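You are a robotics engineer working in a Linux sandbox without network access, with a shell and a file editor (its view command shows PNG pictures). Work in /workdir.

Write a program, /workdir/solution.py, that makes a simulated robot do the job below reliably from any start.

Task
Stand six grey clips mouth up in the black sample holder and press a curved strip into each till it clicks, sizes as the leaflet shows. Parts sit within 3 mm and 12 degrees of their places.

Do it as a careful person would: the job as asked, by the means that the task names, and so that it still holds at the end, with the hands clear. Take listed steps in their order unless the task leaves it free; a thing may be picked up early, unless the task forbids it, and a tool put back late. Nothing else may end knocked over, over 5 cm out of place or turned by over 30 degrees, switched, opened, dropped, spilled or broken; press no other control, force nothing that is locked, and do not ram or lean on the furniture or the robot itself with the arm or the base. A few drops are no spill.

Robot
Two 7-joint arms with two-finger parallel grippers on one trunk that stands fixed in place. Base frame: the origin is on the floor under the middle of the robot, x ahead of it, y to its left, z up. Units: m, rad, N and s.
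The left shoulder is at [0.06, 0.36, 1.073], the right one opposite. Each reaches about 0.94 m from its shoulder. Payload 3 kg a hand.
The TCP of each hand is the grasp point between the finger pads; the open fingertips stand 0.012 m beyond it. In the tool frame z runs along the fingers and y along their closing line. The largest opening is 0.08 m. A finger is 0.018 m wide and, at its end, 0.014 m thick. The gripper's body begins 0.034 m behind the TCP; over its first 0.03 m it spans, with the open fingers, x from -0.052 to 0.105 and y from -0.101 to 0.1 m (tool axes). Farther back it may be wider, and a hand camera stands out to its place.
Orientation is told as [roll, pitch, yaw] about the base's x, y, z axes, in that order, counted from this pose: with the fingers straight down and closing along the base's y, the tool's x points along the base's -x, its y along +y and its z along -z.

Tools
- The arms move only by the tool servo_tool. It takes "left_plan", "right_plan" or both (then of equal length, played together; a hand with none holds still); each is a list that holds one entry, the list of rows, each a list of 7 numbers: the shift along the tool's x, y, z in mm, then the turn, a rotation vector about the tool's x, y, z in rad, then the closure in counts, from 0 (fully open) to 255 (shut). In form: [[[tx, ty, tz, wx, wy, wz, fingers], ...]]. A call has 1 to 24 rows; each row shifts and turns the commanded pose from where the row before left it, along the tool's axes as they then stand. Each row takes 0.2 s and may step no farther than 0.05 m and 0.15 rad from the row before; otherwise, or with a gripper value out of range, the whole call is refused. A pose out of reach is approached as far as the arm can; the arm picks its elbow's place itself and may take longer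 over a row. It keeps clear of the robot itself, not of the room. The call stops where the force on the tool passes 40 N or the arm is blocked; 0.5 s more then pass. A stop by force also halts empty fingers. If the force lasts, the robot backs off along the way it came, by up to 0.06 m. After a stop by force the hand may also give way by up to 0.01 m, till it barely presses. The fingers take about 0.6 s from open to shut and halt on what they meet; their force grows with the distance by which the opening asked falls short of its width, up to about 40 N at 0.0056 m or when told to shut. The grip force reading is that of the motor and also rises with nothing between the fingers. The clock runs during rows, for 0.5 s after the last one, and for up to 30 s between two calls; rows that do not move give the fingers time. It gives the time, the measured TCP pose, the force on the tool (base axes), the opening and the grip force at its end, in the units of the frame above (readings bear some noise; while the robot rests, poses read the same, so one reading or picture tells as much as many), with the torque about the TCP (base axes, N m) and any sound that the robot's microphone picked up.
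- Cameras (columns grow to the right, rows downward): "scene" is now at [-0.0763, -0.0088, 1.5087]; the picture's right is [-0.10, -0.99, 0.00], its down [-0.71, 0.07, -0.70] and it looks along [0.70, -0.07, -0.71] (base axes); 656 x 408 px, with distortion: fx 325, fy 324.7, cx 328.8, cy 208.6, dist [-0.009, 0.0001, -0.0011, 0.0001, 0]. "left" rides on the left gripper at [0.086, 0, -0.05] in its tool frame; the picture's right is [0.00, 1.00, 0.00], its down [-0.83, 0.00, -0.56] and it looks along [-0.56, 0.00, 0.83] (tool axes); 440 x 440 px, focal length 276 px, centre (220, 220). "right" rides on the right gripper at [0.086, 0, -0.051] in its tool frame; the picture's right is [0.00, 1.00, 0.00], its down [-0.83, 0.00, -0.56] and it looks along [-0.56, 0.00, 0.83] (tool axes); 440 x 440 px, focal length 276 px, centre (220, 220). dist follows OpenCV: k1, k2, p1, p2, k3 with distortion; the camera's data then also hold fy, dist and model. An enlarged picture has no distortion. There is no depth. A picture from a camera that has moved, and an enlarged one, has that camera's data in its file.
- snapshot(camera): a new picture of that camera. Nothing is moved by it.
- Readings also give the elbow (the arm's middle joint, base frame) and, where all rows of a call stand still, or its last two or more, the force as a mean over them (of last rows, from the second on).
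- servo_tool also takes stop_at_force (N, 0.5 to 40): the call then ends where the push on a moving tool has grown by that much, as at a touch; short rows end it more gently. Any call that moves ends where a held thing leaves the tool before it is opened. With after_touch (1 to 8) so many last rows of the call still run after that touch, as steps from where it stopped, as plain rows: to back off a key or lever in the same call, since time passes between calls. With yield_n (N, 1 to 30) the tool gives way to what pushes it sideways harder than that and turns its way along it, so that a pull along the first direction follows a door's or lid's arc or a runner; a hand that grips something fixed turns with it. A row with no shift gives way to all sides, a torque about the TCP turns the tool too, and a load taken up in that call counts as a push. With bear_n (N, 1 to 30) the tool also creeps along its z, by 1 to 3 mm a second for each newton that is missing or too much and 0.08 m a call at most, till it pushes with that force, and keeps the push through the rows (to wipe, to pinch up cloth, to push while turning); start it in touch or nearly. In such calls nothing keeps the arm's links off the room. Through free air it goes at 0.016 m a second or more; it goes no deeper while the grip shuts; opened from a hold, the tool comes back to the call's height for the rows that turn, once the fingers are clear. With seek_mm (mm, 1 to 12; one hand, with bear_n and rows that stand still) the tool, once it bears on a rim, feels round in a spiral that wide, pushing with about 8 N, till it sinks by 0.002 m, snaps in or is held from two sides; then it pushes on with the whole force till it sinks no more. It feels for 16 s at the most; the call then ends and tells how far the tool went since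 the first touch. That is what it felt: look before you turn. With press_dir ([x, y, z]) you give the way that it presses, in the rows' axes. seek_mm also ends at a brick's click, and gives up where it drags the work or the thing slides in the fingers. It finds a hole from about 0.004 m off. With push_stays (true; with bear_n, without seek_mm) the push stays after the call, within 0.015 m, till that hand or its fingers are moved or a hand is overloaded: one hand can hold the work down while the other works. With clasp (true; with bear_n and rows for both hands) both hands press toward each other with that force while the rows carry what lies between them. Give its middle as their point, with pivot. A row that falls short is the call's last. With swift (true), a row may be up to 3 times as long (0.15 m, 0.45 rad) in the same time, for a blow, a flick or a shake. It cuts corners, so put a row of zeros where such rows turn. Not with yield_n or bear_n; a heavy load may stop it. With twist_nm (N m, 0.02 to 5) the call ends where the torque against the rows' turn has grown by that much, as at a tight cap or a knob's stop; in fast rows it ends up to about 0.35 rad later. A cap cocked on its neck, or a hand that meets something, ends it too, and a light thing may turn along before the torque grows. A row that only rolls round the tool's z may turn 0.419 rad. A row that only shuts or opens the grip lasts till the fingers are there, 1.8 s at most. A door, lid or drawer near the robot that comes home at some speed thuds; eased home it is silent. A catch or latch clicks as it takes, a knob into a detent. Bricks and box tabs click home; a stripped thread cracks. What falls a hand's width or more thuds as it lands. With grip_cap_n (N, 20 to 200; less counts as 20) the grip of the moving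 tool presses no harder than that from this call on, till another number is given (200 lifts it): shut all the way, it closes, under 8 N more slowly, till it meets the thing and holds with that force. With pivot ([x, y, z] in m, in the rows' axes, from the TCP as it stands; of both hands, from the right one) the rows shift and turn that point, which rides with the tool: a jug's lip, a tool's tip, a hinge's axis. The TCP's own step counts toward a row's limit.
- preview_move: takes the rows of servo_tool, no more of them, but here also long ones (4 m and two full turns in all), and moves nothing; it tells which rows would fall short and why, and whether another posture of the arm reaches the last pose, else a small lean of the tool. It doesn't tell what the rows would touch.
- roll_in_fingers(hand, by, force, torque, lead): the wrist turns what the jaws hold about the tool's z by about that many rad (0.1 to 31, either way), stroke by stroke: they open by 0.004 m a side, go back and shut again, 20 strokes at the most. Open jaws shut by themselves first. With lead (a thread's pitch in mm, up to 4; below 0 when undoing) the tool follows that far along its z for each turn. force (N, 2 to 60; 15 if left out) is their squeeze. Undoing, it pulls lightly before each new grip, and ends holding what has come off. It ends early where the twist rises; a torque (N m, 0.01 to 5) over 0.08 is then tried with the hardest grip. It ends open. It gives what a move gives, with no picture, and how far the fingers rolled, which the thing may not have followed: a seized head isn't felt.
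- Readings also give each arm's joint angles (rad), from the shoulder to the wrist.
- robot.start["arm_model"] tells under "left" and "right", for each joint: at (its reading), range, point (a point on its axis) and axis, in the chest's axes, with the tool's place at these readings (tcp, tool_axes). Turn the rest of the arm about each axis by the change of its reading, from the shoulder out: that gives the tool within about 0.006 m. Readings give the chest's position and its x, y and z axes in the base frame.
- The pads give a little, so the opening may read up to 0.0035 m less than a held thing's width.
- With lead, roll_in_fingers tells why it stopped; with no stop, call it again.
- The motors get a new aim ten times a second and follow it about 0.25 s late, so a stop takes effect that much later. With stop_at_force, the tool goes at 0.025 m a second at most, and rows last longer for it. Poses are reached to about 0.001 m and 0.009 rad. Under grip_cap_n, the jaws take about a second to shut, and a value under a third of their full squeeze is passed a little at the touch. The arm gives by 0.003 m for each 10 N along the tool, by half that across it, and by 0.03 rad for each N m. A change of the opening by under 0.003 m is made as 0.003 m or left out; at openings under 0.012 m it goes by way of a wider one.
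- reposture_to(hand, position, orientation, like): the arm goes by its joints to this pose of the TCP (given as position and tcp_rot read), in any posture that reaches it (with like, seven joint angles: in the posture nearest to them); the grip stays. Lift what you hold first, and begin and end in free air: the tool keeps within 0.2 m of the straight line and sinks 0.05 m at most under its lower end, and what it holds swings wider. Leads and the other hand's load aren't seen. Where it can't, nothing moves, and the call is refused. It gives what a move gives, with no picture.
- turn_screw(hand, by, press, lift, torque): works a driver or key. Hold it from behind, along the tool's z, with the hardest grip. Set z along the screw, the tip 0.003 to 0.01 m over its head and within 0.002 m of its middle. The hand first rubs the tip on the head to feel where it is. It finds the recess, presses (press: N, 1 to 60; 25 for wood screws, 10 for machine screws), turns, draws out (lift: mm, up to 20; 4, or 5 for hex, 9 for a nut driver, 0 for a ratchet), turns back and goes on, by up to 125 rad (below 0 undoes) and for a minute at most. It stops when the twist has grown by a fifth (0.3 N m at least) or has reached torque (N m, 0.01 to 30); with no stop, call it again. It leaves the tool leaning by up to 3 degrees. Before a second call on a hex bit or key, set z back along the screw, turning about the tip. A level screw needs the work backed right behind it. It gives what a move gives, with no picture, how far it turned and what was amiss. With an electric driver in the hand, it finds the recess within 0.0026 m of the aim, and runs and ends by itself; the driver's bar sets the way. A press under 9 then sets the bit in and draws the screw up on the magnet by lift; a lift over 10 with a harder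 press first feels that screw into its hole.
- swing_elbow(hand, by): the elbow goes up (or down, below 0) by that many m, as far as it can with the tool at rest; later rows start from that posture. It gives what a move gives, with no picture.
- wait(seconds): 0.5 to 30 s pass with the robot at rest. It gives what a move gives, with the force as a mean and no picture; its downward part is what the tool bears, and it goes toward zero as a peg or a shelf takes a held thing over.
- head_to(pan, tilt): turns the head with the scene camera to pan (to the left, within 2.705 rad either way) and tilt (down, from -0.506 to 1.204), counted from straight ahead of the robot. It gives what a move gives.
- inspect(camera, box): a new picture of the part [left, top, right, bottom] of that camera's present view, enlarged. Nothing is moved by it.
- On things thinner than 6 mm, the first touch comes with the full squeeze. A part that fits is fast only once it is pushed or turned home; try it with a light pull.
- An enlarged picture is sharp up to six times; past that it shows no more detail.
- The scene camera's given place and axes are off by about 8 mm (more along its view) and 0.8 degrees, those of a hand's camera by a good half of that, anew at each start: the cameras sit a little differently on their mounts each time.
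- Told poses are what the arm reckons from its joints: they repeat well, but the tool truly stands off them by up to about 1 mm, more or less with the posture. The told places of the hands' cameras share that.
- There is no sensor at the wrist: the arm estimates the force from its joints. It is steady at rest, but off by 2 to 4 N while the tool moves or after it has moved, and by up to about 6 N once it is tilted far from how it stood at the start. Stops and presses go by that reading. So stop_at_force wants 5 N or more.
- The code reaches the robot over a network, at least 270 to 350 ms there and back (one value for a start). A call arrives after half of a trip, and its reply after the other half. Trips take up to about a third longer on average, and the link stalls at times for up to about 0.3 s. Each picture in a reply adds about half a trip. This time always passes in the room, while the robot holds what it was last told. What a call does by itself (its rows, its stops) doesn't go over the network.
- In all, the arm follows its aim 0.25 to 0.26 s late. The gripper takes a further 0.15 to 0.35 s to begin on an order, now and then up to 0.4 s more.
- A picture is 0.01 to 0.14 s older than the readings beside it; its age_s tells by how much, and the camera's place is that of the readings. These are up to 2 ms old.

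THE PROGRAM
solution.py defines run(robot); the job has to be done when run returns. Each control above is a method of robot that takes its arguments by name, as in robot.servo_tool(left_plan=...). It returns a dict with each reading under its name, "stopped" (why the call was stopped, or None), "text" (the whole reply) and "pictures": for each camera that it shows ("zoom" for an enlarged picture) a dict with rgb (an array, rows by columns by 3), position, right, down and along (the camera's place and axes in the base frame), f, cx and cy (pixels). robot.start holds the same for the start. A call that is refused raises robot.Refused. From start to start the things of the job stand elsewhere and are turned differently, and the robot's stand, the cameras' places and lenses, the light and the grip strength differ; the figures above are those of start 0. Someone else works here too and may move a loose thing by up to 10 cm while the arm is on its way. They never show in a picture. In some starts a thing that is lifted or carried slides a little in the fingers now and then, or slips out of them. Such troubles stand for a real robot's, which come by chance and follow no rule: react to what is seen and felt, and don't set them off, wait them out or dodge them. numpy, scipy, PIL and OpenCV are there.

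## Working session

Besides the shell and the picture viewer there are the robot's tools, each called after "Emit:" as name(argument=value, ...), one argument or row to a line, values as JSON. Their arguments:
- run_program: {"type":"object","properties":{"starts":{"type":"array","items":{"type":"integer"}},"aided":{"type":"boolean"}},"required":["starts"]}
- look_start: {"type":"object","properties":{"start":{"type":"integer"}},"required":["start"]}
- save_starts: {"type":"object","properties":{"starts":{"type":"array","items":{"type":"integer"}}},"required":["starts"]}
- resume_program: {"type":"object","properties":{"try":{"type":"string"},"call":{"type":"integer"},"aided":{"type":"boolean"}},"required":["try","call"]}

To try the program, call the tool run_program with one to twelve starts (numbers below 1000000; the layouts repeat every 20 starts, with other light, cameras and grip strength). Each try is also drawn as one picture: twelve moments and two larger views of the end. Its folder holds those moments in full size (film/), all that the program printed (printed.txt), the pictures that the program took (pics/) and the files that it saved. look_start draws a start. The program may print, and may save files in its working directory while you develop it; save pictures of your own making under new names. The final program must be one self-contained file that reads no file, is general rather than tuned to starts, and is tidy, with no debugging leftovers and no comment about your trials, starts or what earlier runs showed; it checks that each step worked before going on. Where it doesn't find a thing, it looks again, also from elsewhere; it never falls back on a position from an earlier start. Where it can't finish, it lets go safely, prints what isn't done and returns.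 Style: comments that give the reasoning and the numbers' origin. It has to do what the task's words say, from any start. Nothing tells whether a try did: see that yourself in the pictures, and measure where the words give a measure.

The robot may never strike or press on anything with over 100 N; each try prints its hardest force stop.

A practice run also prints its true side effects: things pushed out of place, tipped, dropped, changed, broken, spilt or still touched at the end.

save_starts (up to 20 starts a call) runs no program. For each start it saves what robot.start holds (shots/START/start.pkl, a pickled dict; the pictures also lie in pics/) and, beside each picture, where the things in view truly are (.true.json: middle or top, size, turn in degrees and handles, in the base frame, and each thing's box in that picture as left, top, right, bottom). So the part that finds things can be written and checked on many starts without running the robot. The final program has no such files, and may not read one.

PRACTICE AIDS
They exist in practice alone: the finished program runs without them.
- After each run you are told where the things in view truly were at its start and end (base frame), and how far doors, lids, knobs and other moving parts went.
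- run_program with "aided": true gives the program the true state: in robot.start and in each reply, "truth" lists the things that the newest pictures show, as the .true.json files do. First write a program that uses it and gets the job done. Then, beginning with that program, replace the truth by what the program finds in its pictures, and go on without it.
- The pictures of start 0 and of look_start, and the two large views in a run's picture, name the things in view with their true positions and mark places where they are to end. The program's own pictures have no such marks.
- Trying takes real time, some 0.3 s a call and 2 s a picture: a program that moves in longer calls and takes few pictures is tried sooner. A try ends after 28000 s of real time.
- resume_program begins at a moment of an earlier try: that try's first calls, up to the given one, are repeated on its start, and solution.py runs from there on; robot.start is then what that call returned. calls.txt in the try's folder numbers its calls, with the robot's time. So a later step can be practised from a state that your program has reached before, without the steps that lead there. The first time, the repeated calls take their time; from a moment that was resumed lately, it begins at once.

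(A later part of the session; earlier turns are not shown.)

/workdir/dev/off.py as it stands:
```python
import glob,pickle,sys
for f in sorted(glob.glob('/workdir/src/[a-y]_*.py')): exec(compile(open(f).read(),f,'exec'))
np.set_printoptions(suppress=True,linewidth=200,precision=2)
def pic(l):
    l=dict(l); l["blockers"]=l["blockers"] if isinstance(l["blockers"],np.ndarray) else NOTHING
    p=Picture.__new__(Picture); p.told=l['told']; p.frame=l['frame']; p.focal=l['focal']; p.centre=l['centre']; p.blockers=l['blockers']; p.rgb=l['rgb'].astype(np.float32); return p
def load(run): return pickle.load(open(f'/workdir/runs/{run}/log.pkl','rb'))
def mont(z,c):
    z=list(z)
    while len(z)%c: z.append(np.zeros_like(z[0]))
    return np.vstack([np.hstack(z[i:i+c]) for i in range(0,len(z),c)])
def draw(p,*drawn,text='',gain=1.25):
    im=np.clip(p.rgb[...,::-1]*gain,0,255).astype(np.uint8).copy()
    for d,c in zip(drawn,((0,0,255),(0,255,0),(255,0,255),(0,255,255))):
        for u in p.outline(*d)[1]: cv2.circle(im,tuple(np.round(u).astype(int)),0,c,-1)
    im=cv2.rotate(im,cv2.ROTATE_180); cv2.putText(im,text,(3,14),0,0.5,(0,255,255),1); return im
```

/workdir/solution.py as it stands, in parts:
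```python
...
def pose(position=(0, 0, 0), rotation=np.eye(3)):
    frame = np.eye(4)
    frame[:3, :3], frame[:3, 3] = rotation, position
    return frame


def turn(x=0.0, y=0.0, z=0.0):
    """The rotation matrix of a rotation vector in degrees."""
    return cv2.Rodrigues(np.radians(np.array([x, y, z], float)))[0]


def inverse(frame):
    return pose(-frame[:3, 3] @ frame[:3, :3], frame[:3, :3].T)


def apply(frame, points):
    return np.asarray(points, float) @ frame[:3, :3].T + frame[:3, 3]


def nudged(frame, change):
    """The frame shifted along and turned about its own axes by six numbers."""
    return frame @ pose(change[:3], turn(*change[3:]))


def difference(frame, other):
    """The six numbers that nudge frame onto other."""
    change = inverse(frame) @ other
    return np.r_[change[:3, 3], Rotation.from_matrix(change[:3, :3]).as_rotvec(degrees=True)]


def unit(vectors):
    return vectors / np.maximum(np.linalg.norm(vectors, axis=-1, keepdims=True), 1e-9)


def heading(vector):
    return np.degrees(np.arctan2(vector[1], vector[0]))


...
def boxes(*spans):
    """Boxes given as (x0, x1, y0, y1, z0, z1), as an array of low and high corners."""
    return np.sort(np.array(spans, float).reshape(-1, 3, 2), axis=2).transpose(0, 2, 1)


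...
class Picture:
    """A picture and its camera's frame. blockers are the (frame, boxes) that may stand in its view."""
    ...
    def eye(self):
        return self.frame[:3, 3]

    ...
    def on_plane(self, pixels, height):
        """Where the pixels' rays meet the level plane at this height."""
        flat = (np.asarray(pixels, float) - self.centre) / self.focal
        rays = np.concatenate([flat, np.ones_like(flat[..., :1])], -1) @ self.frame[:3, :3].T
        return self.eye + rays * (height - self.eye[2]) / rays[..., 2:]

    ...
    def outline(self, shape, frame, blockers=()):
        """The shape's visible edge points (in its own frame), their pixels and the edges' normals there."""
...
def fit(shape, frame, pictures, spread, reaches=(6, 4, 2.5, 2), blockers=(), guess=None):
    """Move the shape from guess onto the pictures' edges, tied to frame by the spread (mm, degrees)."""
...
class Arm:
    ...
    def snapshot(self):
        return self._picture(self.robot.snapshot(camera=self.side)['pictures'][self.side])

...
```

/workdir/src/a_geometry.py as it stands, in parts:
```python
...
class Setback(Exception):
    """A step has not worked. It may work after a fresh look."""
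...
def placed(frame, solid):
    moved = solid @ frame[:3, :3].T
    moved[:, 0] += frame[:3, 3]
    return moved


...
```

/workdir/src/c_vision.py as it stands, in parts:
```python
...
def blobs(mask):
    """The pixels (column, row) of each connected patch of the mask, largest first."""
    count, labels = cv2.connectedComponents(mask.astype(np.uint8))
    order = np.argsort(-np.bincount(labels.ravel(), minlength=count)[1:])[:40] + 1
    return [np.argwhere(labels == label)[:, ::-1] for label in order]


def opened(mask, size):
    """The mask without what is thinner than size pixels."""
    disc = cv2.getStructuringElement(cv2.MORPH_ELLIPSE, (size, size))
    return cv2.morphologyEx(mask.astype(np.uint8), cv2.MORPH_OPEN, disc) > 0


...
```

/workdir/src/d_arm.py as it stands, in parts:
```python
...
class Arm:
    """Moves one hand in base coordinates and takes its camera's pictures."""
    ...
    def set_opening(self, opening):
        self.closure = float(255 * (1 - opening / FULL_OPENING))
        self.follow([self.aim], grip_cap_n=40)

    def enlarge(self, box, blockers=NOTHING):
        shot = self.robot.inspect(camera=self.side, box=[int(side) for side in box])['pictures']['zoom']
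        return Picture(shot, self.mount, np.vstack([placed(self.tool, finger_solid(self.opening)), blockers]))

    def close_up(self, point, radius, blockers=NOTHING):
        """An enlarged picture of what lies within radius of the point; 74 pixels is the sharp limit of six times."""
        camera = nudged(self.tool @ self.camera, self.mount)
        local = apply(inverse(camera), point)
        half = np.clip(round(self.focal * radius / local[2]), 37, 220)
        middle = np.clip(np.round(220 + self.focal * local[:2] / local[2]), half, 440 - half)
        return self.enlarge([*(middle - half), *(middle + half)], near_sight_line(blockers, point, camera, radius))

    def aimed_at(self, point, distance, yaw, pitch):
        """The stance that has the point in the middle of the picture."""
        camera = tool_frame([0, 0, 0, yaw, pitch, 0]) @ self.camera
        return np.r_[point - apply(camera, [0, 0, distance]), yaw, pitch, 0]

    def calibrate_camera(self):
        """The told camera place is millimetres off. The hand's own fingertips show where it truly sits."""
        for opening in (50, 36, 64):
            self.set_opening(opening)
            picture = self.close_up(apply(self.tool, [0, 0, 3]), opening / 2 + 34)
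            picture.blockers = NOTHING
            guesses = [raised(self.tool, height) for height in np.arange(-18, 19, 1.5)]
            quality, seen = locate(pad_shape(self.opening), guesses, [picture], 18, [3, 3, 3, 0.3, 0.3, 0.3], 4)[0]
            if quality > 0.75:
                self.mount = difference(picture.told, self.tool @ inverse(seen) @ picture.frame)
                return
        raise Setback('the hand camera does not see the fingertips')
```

View /workdir/pics/m.png

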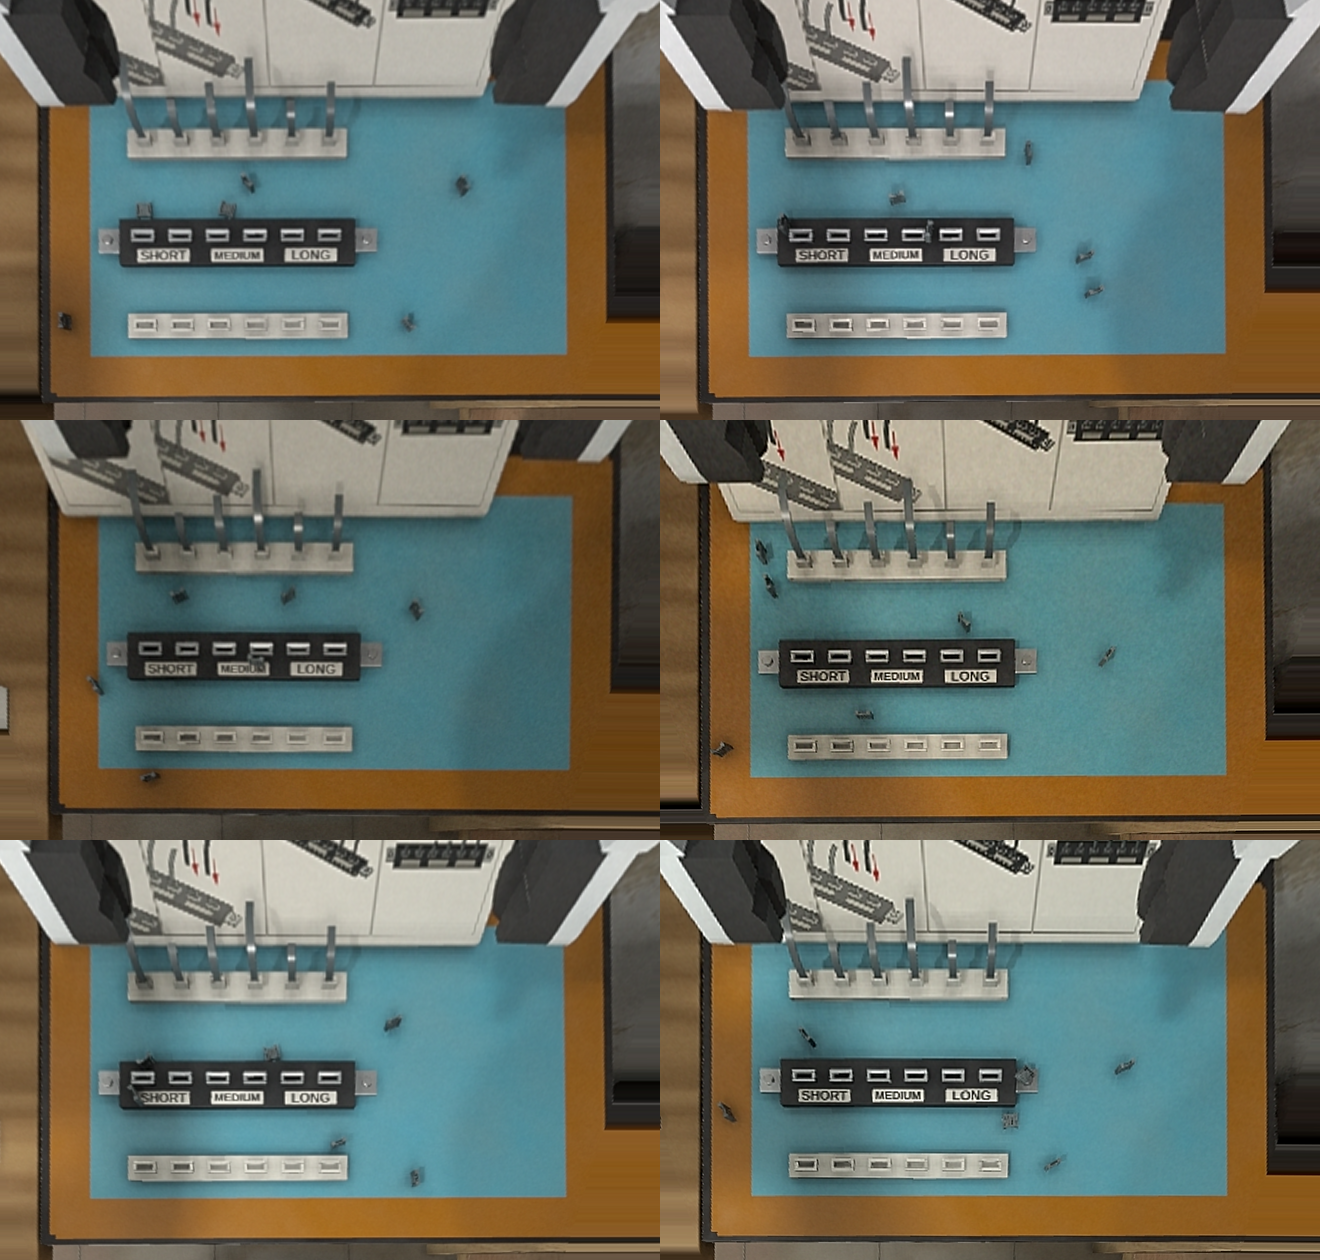

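```bash
cd /workdir && sed -i 's/\[3, 3, 3, 0.3, 0.3, 0.3\], 4)/[3, 3, 3, 0.3, 0.01, 0.3], 4)/' src/d_arm.py && cat > src/e_bench.py <<'EOF'
# ---------------------------------------------------------------------------
# The bench: where the mat, the holder and the racks are
# ---------------------------------------------------------------------------

USUAL_TABLE_HEIGHT = 750.0  # only to aim the first look; the holder's size then gives the true height
MAT_BORDER = 45.0           # from the blue mat to the table's edge
LEVEL = [3, 3, 3, 0.02, 0.02, 2]


class Part:
    """A clip or a strip and where it is."""

    def __init__(self, shape, frame):
        self.shape, self.frame = shape, frame

    @property
    def middle(self):
        return apply(self.frame, self.shape.middle)

    @property
    def solid(self):
        return placed(self.frame, self.shape.hull)


class Bench:
    """The fixed things, and the loose parts that are known. limits are the table's corners in the holder's frame."""

    def __init__(self, holder, clip_rack, strip_rack, limits):
        self.holder, self.strip_rack, self.limits = holder, strip_rack, limits
        self.parts = []
        self.height, self.yaw = holder[2, 3] - HOLDER_HEIGHT, heading(holder[:3, 0])
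        self.fixtures = np.vstack([placed(holder, HOLDER.hull), placed(clip_rack, CLIP_RACK.hull),
                                   placed(strip_rack, STRIP_RACK.hull)])
        (front, right), (back, left), top = *limits, -HOLDER_HEIGHT
        # The leaflet leans back by 30 degrees. The table on the left bears flat things; the one on the right
        # is higher and crowded, so it counts as a wall. The top lies 1 mm low to let the pads work close to it.
        leaflet = placed(pose([back - 3, 0, top], turn(y=30)), boxes((0, 100, -900, 900, 0, 400)))
        self.room = placed(holder, np.vstack([leaflet, boxes(
            (front, back + 300, right, left, top - 60, top - 1),
            (front - 250, back, left, left + 600, top - 60, top + 12),
            (front - 250, back, right - 300, right - 35, top - 60, top + 300))]))

    def things(self, without=()):
        return np.vstack([self.fixtures, *[part.solid for part in self.parts if part not in without]])

    def obstacles(self, without=()):
        return np.vstack([self.room, self.things(without)])

    def spot(self, x, y):
        """The point on the table at these coordinates of the holder."""
        return apply(self.holder, [x, y, -HOLDER_HEIGHT])

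    def covers(self, point, margin=0.0):
        local = apply(inverse(self.holder), point)[:2]
        return (local > self.limits[0] + margin).all() and (local < self.limits[1] - margin).all()


def mat_pixels(picture):
    hsv = cv2.cvtColor(picture.rgb.astype(np.uint8), cv2.COLOR_RGB2HSV)
    return next(iter(blobs(opened(cv2.inRange(hsv, (85, 70, 50), (110, 255, 255)), 3))), np.zeros((0, 2), int))


def mat_middle(picture):
    """The middle of the blue mat (470 by 275 mm, perhaps half hidden), or None."""
    points = picture.on_plane(mat_pixels(picture), USUAL_TABLE_HEIGHT)
    if len(points) > 300:
        low, high = np.percentile(points, (1, 99), axis=0)
        if 200 < np.linalg.norm(high - low) < 700:
            return (low + high) / 2
    return None


def bars(picture, mask, height):
    """Frames on the mask's patches that are as long and narrow as the holder, x pointing away from the robot."""
    for pixels in blobs(mask)[:6]:
        points = picture.on_plane(pixels, height)
        _, axes = np.linalg.eigh(np.cov(points[:, :2].T) if len(points) > 200 else np.eye(2))
        low, high = np.percentile(points[:, :2] @ axes, (1, 99), axis=0)
        if 170 < (high - low)[1] < 280 and (high - low)[0] < 75:
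            away = axes[:, 0] * np.sign(axes[0, 0])
            yield pose([*axes @ (low + high) / 2, height], turn(z=heading(away)))


def locate_bar(shape, frame, picture, rises=(0,)):
    """Fit the holder or a rack, moving it along the line of sight to try other heights."""
    sight = (frame[:3, 3] - picture.eye) / (frame[2, 3] - picture.eye[2])
    guesses = [pose(sight * rise) @ frame @ pose(rotation=turn(z=yaw)) for rise in rises for yaw in range(-3, 4)]
    spread = [3, 3, 3 if len(rises) > 1 else 0.01, *LEVEL[3:]]
    return locate(shape, guesses, [picture], 15, spread, tries=3, shrink=1)[0]


def refine_holder(arm, overview, holder):
    """Fit the holder from close by, and tilt the camera about the fingertips till the far view agrees."""
    far_tool, pictures = arm.tool, []
    for y, yaw in ((65, 0), (-65, 30)):
        point = apply(holder, [0, y, 0])
        arm.go(arm.aimed_at(point, 190, heading(holder[:3, 0]) + yaw, 15))
        pictures.append(arm.close_up(point, 75))
    close = holder
    for _ in range(3):
        quality, close = locate(HOLDER, [close], pictures, 12, LEVEL)[0]
        holder = fit(HOLDER, holder, [overview], LEVEL)
        axis = np.cross(*[unit(frame[:3, 3] - far_tool[:3, 3]) for frame in (holder, close)])
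        tilt = far_tool @ pose(rotation=turn(*np.degrees(axis) @ far_tool[:3, :3])) @ inverse(far_tool)
        arm.mount, holder = difference(overview.told, tilt @ overview.frame), tilt @ holder
        for picture in (overview, *pictures):
            picture.frame = nudged(picture.told, arm.mount)
    if quality < 0.55:
        raise Setback('the holder is not recognised from close by')
    return pose(close[:3, 3], turn(z=heading(close[:3, 0])))


def read_bench(arm):
    """Make out the bench from a hand that looks down on the whole mat."""
    picture = arm.enlarge((0, 0, 440, 440))
    mat = mat_pixels(picture)
    if len(mat) < 5000:
        raise Setback('the mat is not in view')
    on_mat = cv2.fillConvexPoly(np.zeros(picture.rgb.shape[:2], np.uint8), cv2.convexHull(mat), 1) > 0
    # Against the mat, the holder's green reads 0.3 and the racks' red reads 2.
    relative = picture.rgb / np.median(picture.rgb[mat[:, 1], mat[:, 0]], axis=0)
    found = [locate_bar(HOLDER, frame, picture, range(-48, 49, 8))
             for frame in bars(picture, on_mat & (relative[..., 1] < 0.5), USUAL_TABLE_HEIGHT)]
    if not found:
        raise Setback('the black holder is not found')
    holder = refine_holder(arm, picture, max(found, key=lambda result: result[0])[1])
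    table = holder[2, 3] - HOLDER_HEIGHT
    racks = sorted(bars(picture, on_mat & (relative[..., 0] > 1.45), table + RACK_HEIGHT),
                   key=lambda frame: (inverse(holder) @ frame)[0, 3])
    if len(racks) != 2:
        raise Setback('the two racks are not found')
    racks = [locate_bar(shape, frame, picture)[1] for shape, frame in zip((CLIP_RACK, STRIP_RACK), racks)]
    local = apply(inverse(holder), picture.on_plane(mat, table))[:, :2]
    limits = np.percentile(local, (0.3, 99.7), axis=0) + [[-MAT_BORDER], [MAT_BORDER]]
    limits[1, 0] = np.percentile(local[abs(local[:, 1]) < 100, 0], 99.7)  # the leaflet stands on the mat
    return Bench(holder, *racks, limits)


def find_bench(robot, arm):
    """Find the mat with the head, then the rest with the hand; look from elsewhere if that fails."""
    trouble = Setback('the blue mat is not found')
    for attempt, pan in enumerate((None, 0.0, -0.6, 0.6, -0.3)):
        if pan is not None:
            robot.head_to(pan=pan, tilt=0.8)
        middle = mat_middle(Picture(robot.snapshot(camera='scene')['pictures']['scene']))
        if middle is None:
            continue
        try:
            # From 430 mm the whole mat is in view; aiming 40 mm behind its middle keeps the fingers out of it.
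            arm.go(arm.aimed_at(middle + [40, 0, 0], 430 + 15 * attempt, 0, 10 + 3 * attempt))
            arm.calibrate_camera()
            return read_bench(arm)
        except Setback as setback:
            trouble = setback
            arm.go(np.r_[arm.aim[:2], max(arm.aim[2], middle[2] + 280), 0, 0, 0])
    raise trouble


EOF
cat > dev/dbg.py <<'EOF'
import pickle
LOG=[]
OUT=open('out.txt','w')
np.set_printoptions(suppress=True,linewidth=200,precision=2)
NOW={'t':0,'truth':None}
def say(*a): print('%6.1f'%NOW['t'],*a,file=OUT,flush=True)
def note(name,**kw): LOG.append(dict(name=name,t=NOW['t'],**kw))
_enlarge=Arm.enlarge
def _enl(self,*a,**k):
    import sys
    p=_enlarge(self,*a,**k); f=sys._getframe(1)
    while f.f_code.co_name in('close_up','<listcomp>','<genexpr>','view'): f=f.f_back
    p.entry=dict(name=f.f_code.co_name,t=NOW['t'],side=self.side,rgb=p.rgb.astype(np.uint8),told=p.told,frame=p.frame,focal=p.focal,centre=p.centre,blockers=p.blockers,drawn=[],tool=self.tool,opening=self.opening,text='')
    LOG.append(p.entry); return p
Arm.enlarge=_enl
_read=Arm._read
def _rd(self,reply):
    _read(self,reply); NOW['t']=reply['time']
    if reply.get('stopped'): say('STOP',self.side,self.tool[:3,3],self.force,reply['stopped'][:60])
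    if reply.get('heard'): say('HEARD',reply['heard'])
Arm._read=_rd
_locate=locate
def locate(shape,frames,pictures,*a,**k):
    r=_locate(shape,frames,pictures,*a,**k)
    for p in pictures:
        if hasattr(p,'entry'):
            p.entry['drawn']=p.entry['drawn'][-3:]+[p.outline(shape,r[0][1])[1]]; p.entry['text']+=' %.2f'%r[0][0]; p.entry['frame']=p.frame
    return r
_init=Setback.__init__
def _si(self,*a): _init(self,*a); say('SETBACK',*a)
Setback.__init__=_si
def save(): pickle.dump(LOG,open('log.pkl','wb'))
def truth(robot):
    T=robot.snapshot(camera='scene').get('truth'); return T['things'] if isinstance(T,dict) else T
EOF
cat > dev/show.py <<'EOF'
import sys,pickle,cv2,numpy as np,glob
def mont(z,c):
    z=list(z)
    while len(z)%c: z.append(np.zeros_like(z[0]))
    return np.vstack([np.hstack(z[i:i+c]) for i in range(0,len(z),c)])
cols=int(sys.argv[2]); sel=[s for s in sys.argv[3:] if s[0]!='-']; size=300 if '-s' in sys.argv else 440
ims=[]
for run in sorted(glob.glob(sys.argv[1])):
  L=pickle.load(open(run+'/log.pkl','rb')); L=[l for l in L if 'rgb' in l]
  for i,l in enumerate(L):
    def ok(s):
        if s[0]=='t' and s[1].isdigit(): a,b=s[1:].split(':'); return float(a)<=l['t']<=float(b)
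        return (s==str(i)) or (':' in s and int(s.split(':')[0])<=i<int(s.split(':')[1])) or s==l['name']
    if sel and not any(ok(s) for s in sel): continue
    im=np.clip(l['rgb'][...,::-1]*1.25,0,255).astype(np.uint8).copy()
    if '-n' not in sys.argv:
        for d,c in zip(l['drawn'][::-1],((0,0,255),(0,255,0),(255,0,255),(0,255,255))):
            for u in d: cv2.circle(im,tuple(np.round(u).astype(int)),0,c,-1)
    im=cv2.rotate(im,cv2.ROTATE_180)
    im=cv2.resize(im,(size,size),interpolation=cv2.INTER_AREA) if im.shape[:2]!=(size,size) else im.copy()
    cv2.putText(im,f"s{run.split('start')[-1]} {i} {l['name']} t{l['t']:.0f}{l['text']}",(3,14),0,0.45,(0,255,255),1); ims.append(im)
print(len(ims))
cv2.imwrite('/workdir/pics/m.png',mont(ims[:36 if size==300 else 20],cols))
EOF
cat > dev/e12.py <<'EOF'
def run(robot):
    try: go(robot)
    finally: save()
def go(robot):
    A=Arm(robot,'right'); L=Arm(robot,'left')
    L.go(np.r_[400,420,1050,0,0,0])
    B=find_bench(robot,A)
    say('holder',B.holder[:3,3],B.yaw,'limits',B.limits.ravel(),'srack',difference(B.holder,B.strip_rack),'crack',apply(inverse(B.holder),B.fixtures[11,0]),'mount',A.mount)
    note('bench',holder=B.holder,limits=B.limits,fixtures=B.fixtures,strip_rack=B.strip_rack,mount=A.mount)
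    mid=B.spot(*B.limits.mean(0))
    A.set_opening(80)
    A.go(A.aimed_at(mid+[40,0,0],400,0,15))
    def tile(p): return A.close_up(p,95)
    for x in (-90,60):
        for y in np.linspace(B.limits[0,1]+70,B.limits[1,1]-70,4): tile(B.spot(x,y))
    note('truth',truth=truth(robot))
EOF
cat src/[a-e]_*.py dev/dbg.py dev/e12.py > solution.py; python3 -c "import ast;ast.parse(open('/workdir/solution.py').read())"
```

```text
(no output)
```

Emit:
run_program(
  starts=[20,21],
  aided=true,
)

```text
start 20: the program ran to its end; ended at 21 s after 21 calls; force stops 0; side effects: none; picture: runs/016_start20/film.png
truly, at the start (base frame, m): upright grey clip middle [0.615, -0.061, 0.747], turned -35.0 degrees; upright grey clip middle [0.779, -0.183, 0.747], turned 175.0 degrees; upright grey clip middle [0.77, -0.329, 0.747], turned 154.0 degrees; upright grey clip middle [0.723, -0.235, 0.755], turned 146.0 degrees; upright grey clip middle [0.599, -0.03, 0.747], turned -23.0 degrees; upright grey clip middle [0.577, -0.065, 0.747], turned 138.0 degrees; short sample strip middle [0.812, -0.254, 0.762], turned -90.0 degrees; short sample strip middle [0.812, -0.146, 0.762], turned -90.0 degrees; medium sample strip middle [0.817, -0.29, 0.765], turned -90.0 degrees; medium sample strip middle [0.817, -0.182, 0.765], turned -90.0 degrees; long sample strip middle [0.825, -0.11, 0.768], turned -90.0 degrees; long sample strip middle [0.825, -0.218, 0.768], turned -90.0 degrees; white sample box lid flap middle [0.595, 0.06, 0.741], turned to 0.0 degrees (shut 90.0, open 0.0); white sample box right lid wing middle [0.479, 0.153, 0.741], turned to 0.0 degrees (shut 90.0, open 0.0); white sample box lid middle [0.595, 0.156, 0.741], turned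 to 0.0 degrees (shut 90.0, open 0.0); white sample box right back ear middle [0.469, 0.257, 0.741], turned to 0.0 degrees (shut 90.0, open 0.0)
truly, at the end (base frame, m): upright grey clip middle [0.615, -0.061, 0.747], turned -35.0 degrees; upright grey clip middle [0.779, -0.183, 0.747], turned 175.0 degrees; upright grey clip middle [0.77, -0.329, 0.747], turned 154.0 degrees; upright grey clip middle [0.723, -0.235, 0.755], turned 146.0 degrees; upright grey clip middle [0.599, -0.03, 0.747], turned -23.0 degrees; upright grey clip middle [0.577, -0.065, 0.747], turned 138.0 degrees; short sample strip middle [0.812, -0.254, 0.762], turned -90.0 degrees; short sample strip middle [0.812, -0.146, 0.762], turned -90.0 degrees; medium sample strip middle [0.817, -0.29, 0.765], turned -90.0 degrees; medium sample strip middle [0.817, -0.182, 0.765], turned -90.0 degrees; long sample strip middle [0.825, -0.11, 0.768], turned -90.0 degrees; long sample strip middle [0.825, -0.218, 0.768], turned -90.0 degrees; white sample box right front ear middle [0.469, 0.469, 0.741], turned to -0.0 degrees (shut 90.0, open 0.0); white sample box right side middle [0.469, 0.362, 0.741], turned to 0.0 degrees (shut 90.0, open 0.0); white sample box right back ear middle [0.469, 0.257, 0.741], turned to 0.0 degrees (shut 90.0, open 0.0); leaflet middle [0.944, -0.23, 0.873], turned -90.0 degrees
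truly, parts that move: white sample box lid flap turns from 90 (shut) to 0 (open) degrees: 0 at the start, 0 to 0 on the way, 0 at the end; white sample box right lid wing turns from 90 (shut) to 0 (open) degrees: 0 at the start, 0 to 0 on the way, 0 at the end; white sample box lid turns from 90 (shut) to 0 (open) degrees: 0 at the start, 0 to 0 on the way, 0 at the end; white sample box right back ear turns from 90 (shut) to 0 (open) degrees: 0 at the start, 0 to 0 on the way, 0 at the end; white sample box right front ear turns from 90 (shut) to 0 (open) degrees: -0 at the start, -0 to -0 on the way, -0 at the end; white sample box right side turns from 90 (shut) to 0 (open) degrees: 0 at the start, 0 to 0 on the way, 0 at the end; white sample box front wall turns from 90 (shut) to 0 (open) degrees: -0 at the start, -0 to -0 on the way, -0 at the end; white sample box left lid wing turns from 90 (shut) to 0 (open) degrees: 0 at the start, 0 to 0 on the way, 0 at the end

start 21: the program ran to its end; ended at 23 s after 21 calls; force stops 0; side effects: none; picture: runs/016_start21/film.png
truly, at the start (base frame, m): upright grey clip middle [0.608, -0.306, 0.747], turned 47.0 degrees; upright grey clip middle [0.682, -0.133, 0.747], turned 25.0 degrees; upright grey clip middle [0.481, -0.199, 0.747], turned 143.0 degrees; upright grey clip middle [0.667, -0.252, 0.747], turned -56.0 degrees; upright grey clip middle [0.68, 0.046, 0.747], turned -153.0 degrees; upright grey clip middle [0.548, -0.111, 0.747], turned -151.0 degrees; short sample strip middle [0.712, -0.154, 0.762], turned -90.0 degrees; short sample strip middle [0.712, -0.046, 0.762], turned -90.0 degrees; medium sample strip middle [0.717, -0.19, 0.765], turned -90.0 degrees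; medium sample strip middle [0.717, -0.082, 0.765], turned -90.0 degrees; long sample strip middle [0.725, -0.01, 0.768], turned -90.0 degrees; long sample strip middle [0.725, -0.118, 0.768], turned -90.0 degrees; ink pad middle [0.41, -0.598, 0.828], turned -180.0 degrees; white sample box lid flap middle [0.495, 0.16, 0.741], turned to 0.0 degrees (shut 90.0, open 0.0); white sample box lid middle [0.495, 0.256, 0.741], turned to 0.0 degrees (shut 90.0, open 0.0); white sample box left lid wing middle [0.61, 0.253, 0.741], turned to 0.0 degrees (shut 90.0, open 0.0)
truly, at the end (base frame, m): upright grey clip middle [0.608, -0.306, 0.747], turned 47.0 degrees; upright grey clip middle [0.682, -0.133, 0.747], turned 25.0 degrees; upright grey clip middle [0.481, -0.199, 0.747], turned 143.0 degrees; upright grey clip middle [0.667, -0.252, 0.747], turned -56.0 degrees; upright grey clip middle [0.68, 0.046, 0.747], turned -153.0 degrees; upright grey clip middle [0.548, -0.111, 0.747], turned -151.0 degrees; short sample strip middle [0.712, -0.154, 0.762], turned -90.0 degrees; short sample strip middle [0.712, -0.046, 0.762], turned -90.0 degrees; medium sample strip middle [0.717, -0.19, 0.765], turned -90.0 degrees; medium sample strip middle [0.717, -0.082, 0.765], turned -90.0 degrees; long sample strip middle [0.725, -0.01, 0.768], turned -90.0 degrees; long sample strip middle [0.725, -0.118, 0.768], turned -90.0 degrees; white sample box right side middle [0.369, 0.462, 0.741], turned to 0.0 degrees (shut 90.0, open 0.0); white sample box right back ear middle [0.369, 0.357, 0.741], turned to 0.0 degrees (shut 90.0, open 0.0); white sample box middle [0.495, 0.462, 0.741], turned -180.0 degrees; white sample box back wall middle [0.495, 0.356, 0.741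], turned to -0.0 degrees (shut 90.0, open 0.0)
truly, parts that move: white sample box lid flap turns from 90 (shut) to 0 (open) degrees: 0 at the start, 0 to 0 on the way, 0 at the end; white sample box lid turns from 90 (shut) to 0 (open) degrees: 0 at the start, 0 to 0 on the way, 0 at the end; white sample box left lid wing turns from 90 (shut) to 0 (open) degrees: 0 at the start, 0 to 0 on the way, 0 at the end; white sample box right side turns from 90 (shut) to 0 (open) degrees: 0 at the start, 0 to 0 on the way, 0 at the end; white sample box right back ear turns from 90 (shut) to 0 (open) degrees: 0 at the start, 0 to 0 on the way, 0 at the end; white sample box back wall turns from 90 (shut) to 0 (open) degrees: -0 at the start, -0 to -0 on the way, -0 at the end
```

```bash
cd /workdir && cat runs/016*/out.txt; python3 dev/show.py runs/016_start21 4
```

```text
   2.9 SETBACK the blue mat is not found
  12.7 holder [ 709.19 -201.41  748.43] -0.10700279462010204 limits [-157.03 -369.72  115.77  189.51] srack [94.21 -0.29 -2.   -0.    0.    0.12] crack [-85.24   0.23  -5.  ] mount [-2.61 -5.45 -2.89  0.16  0.04 -0.33]
   2.7 SETBACK the blue mat is not found
  13.2 holder [610.15 -99.65 747.69] 0.3112441702801359 limits [-157.64 -370.05   79.65  189.48] srack [94.64 -2.23 -2.    0.   -0.   -0.31] crack [-85.48   0.31  -5.  ] mount [ 3.7   1.18 -1.32  0.23  0.03 -0.53]
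12
```

View /workdir/pics/m.png

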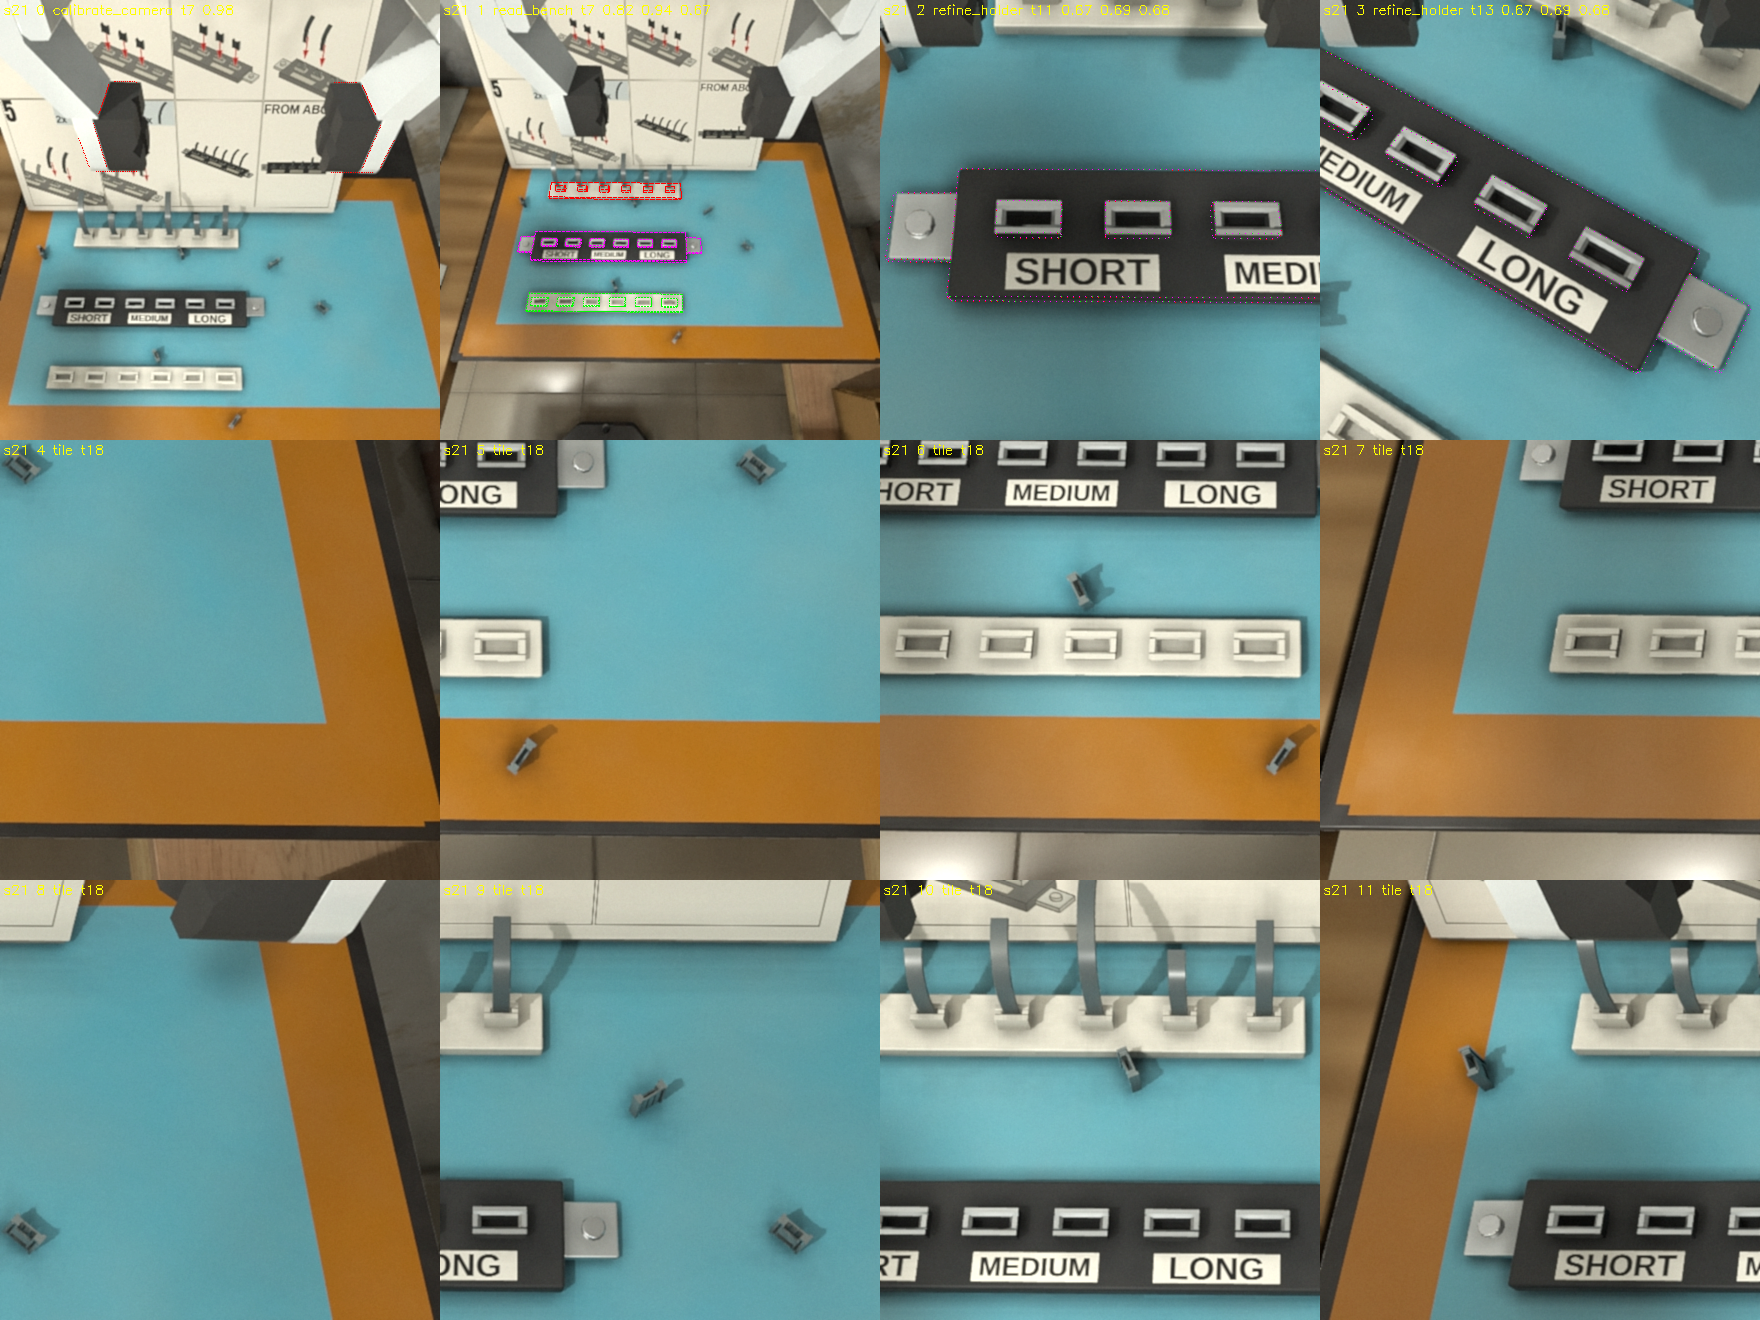

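```bash
cd /workdir && cat > dev/v6.py <<'EOF'
exec(open('/workdir/dev/off.py').read())
ims=[]
for s,ks in ((18,(7,)),(12,(4,)),(8,(7,)),(19,(3,)),(4,(7,))):
    L=load(f'014_start{s}'); S=[l for l in L if l['name']=='S']
    for k in ks:
        p=pic(S[k]); m=mat_pixels(p); mat=np.median(p.rgb[m[:,1],m[:,0]],0)
        g=np.log(np.maximum(cv2.GaussianBlur(p.rgb,(0,0),1.5),4)/mat)
        a=g[...,1]-g[...,0]+.49; b=g[...,2]-g[...,1]+.10; lum=g[...,1]
        cm=lambda x,lo,hi: cv2.applyColorMap(np.clip((x-lo)/(hi-lo)*255,0,255).astype(np.uint8),cv2.COLORMAP_TURBO)
        ims+= [cv2.resize(cv2.rotate(i,1),(380,380)) for i in (p.rgb[...,::-1].astype(np.uint8),cm(a,-.1,.5),cm(a-b,-.1,.5),cm(lum,-1.5,.3))]
cv2.imwrite('pics/m.png',mont(ims,4))
EOF
python3 dev/v6.py
```

```text
(no output)
```

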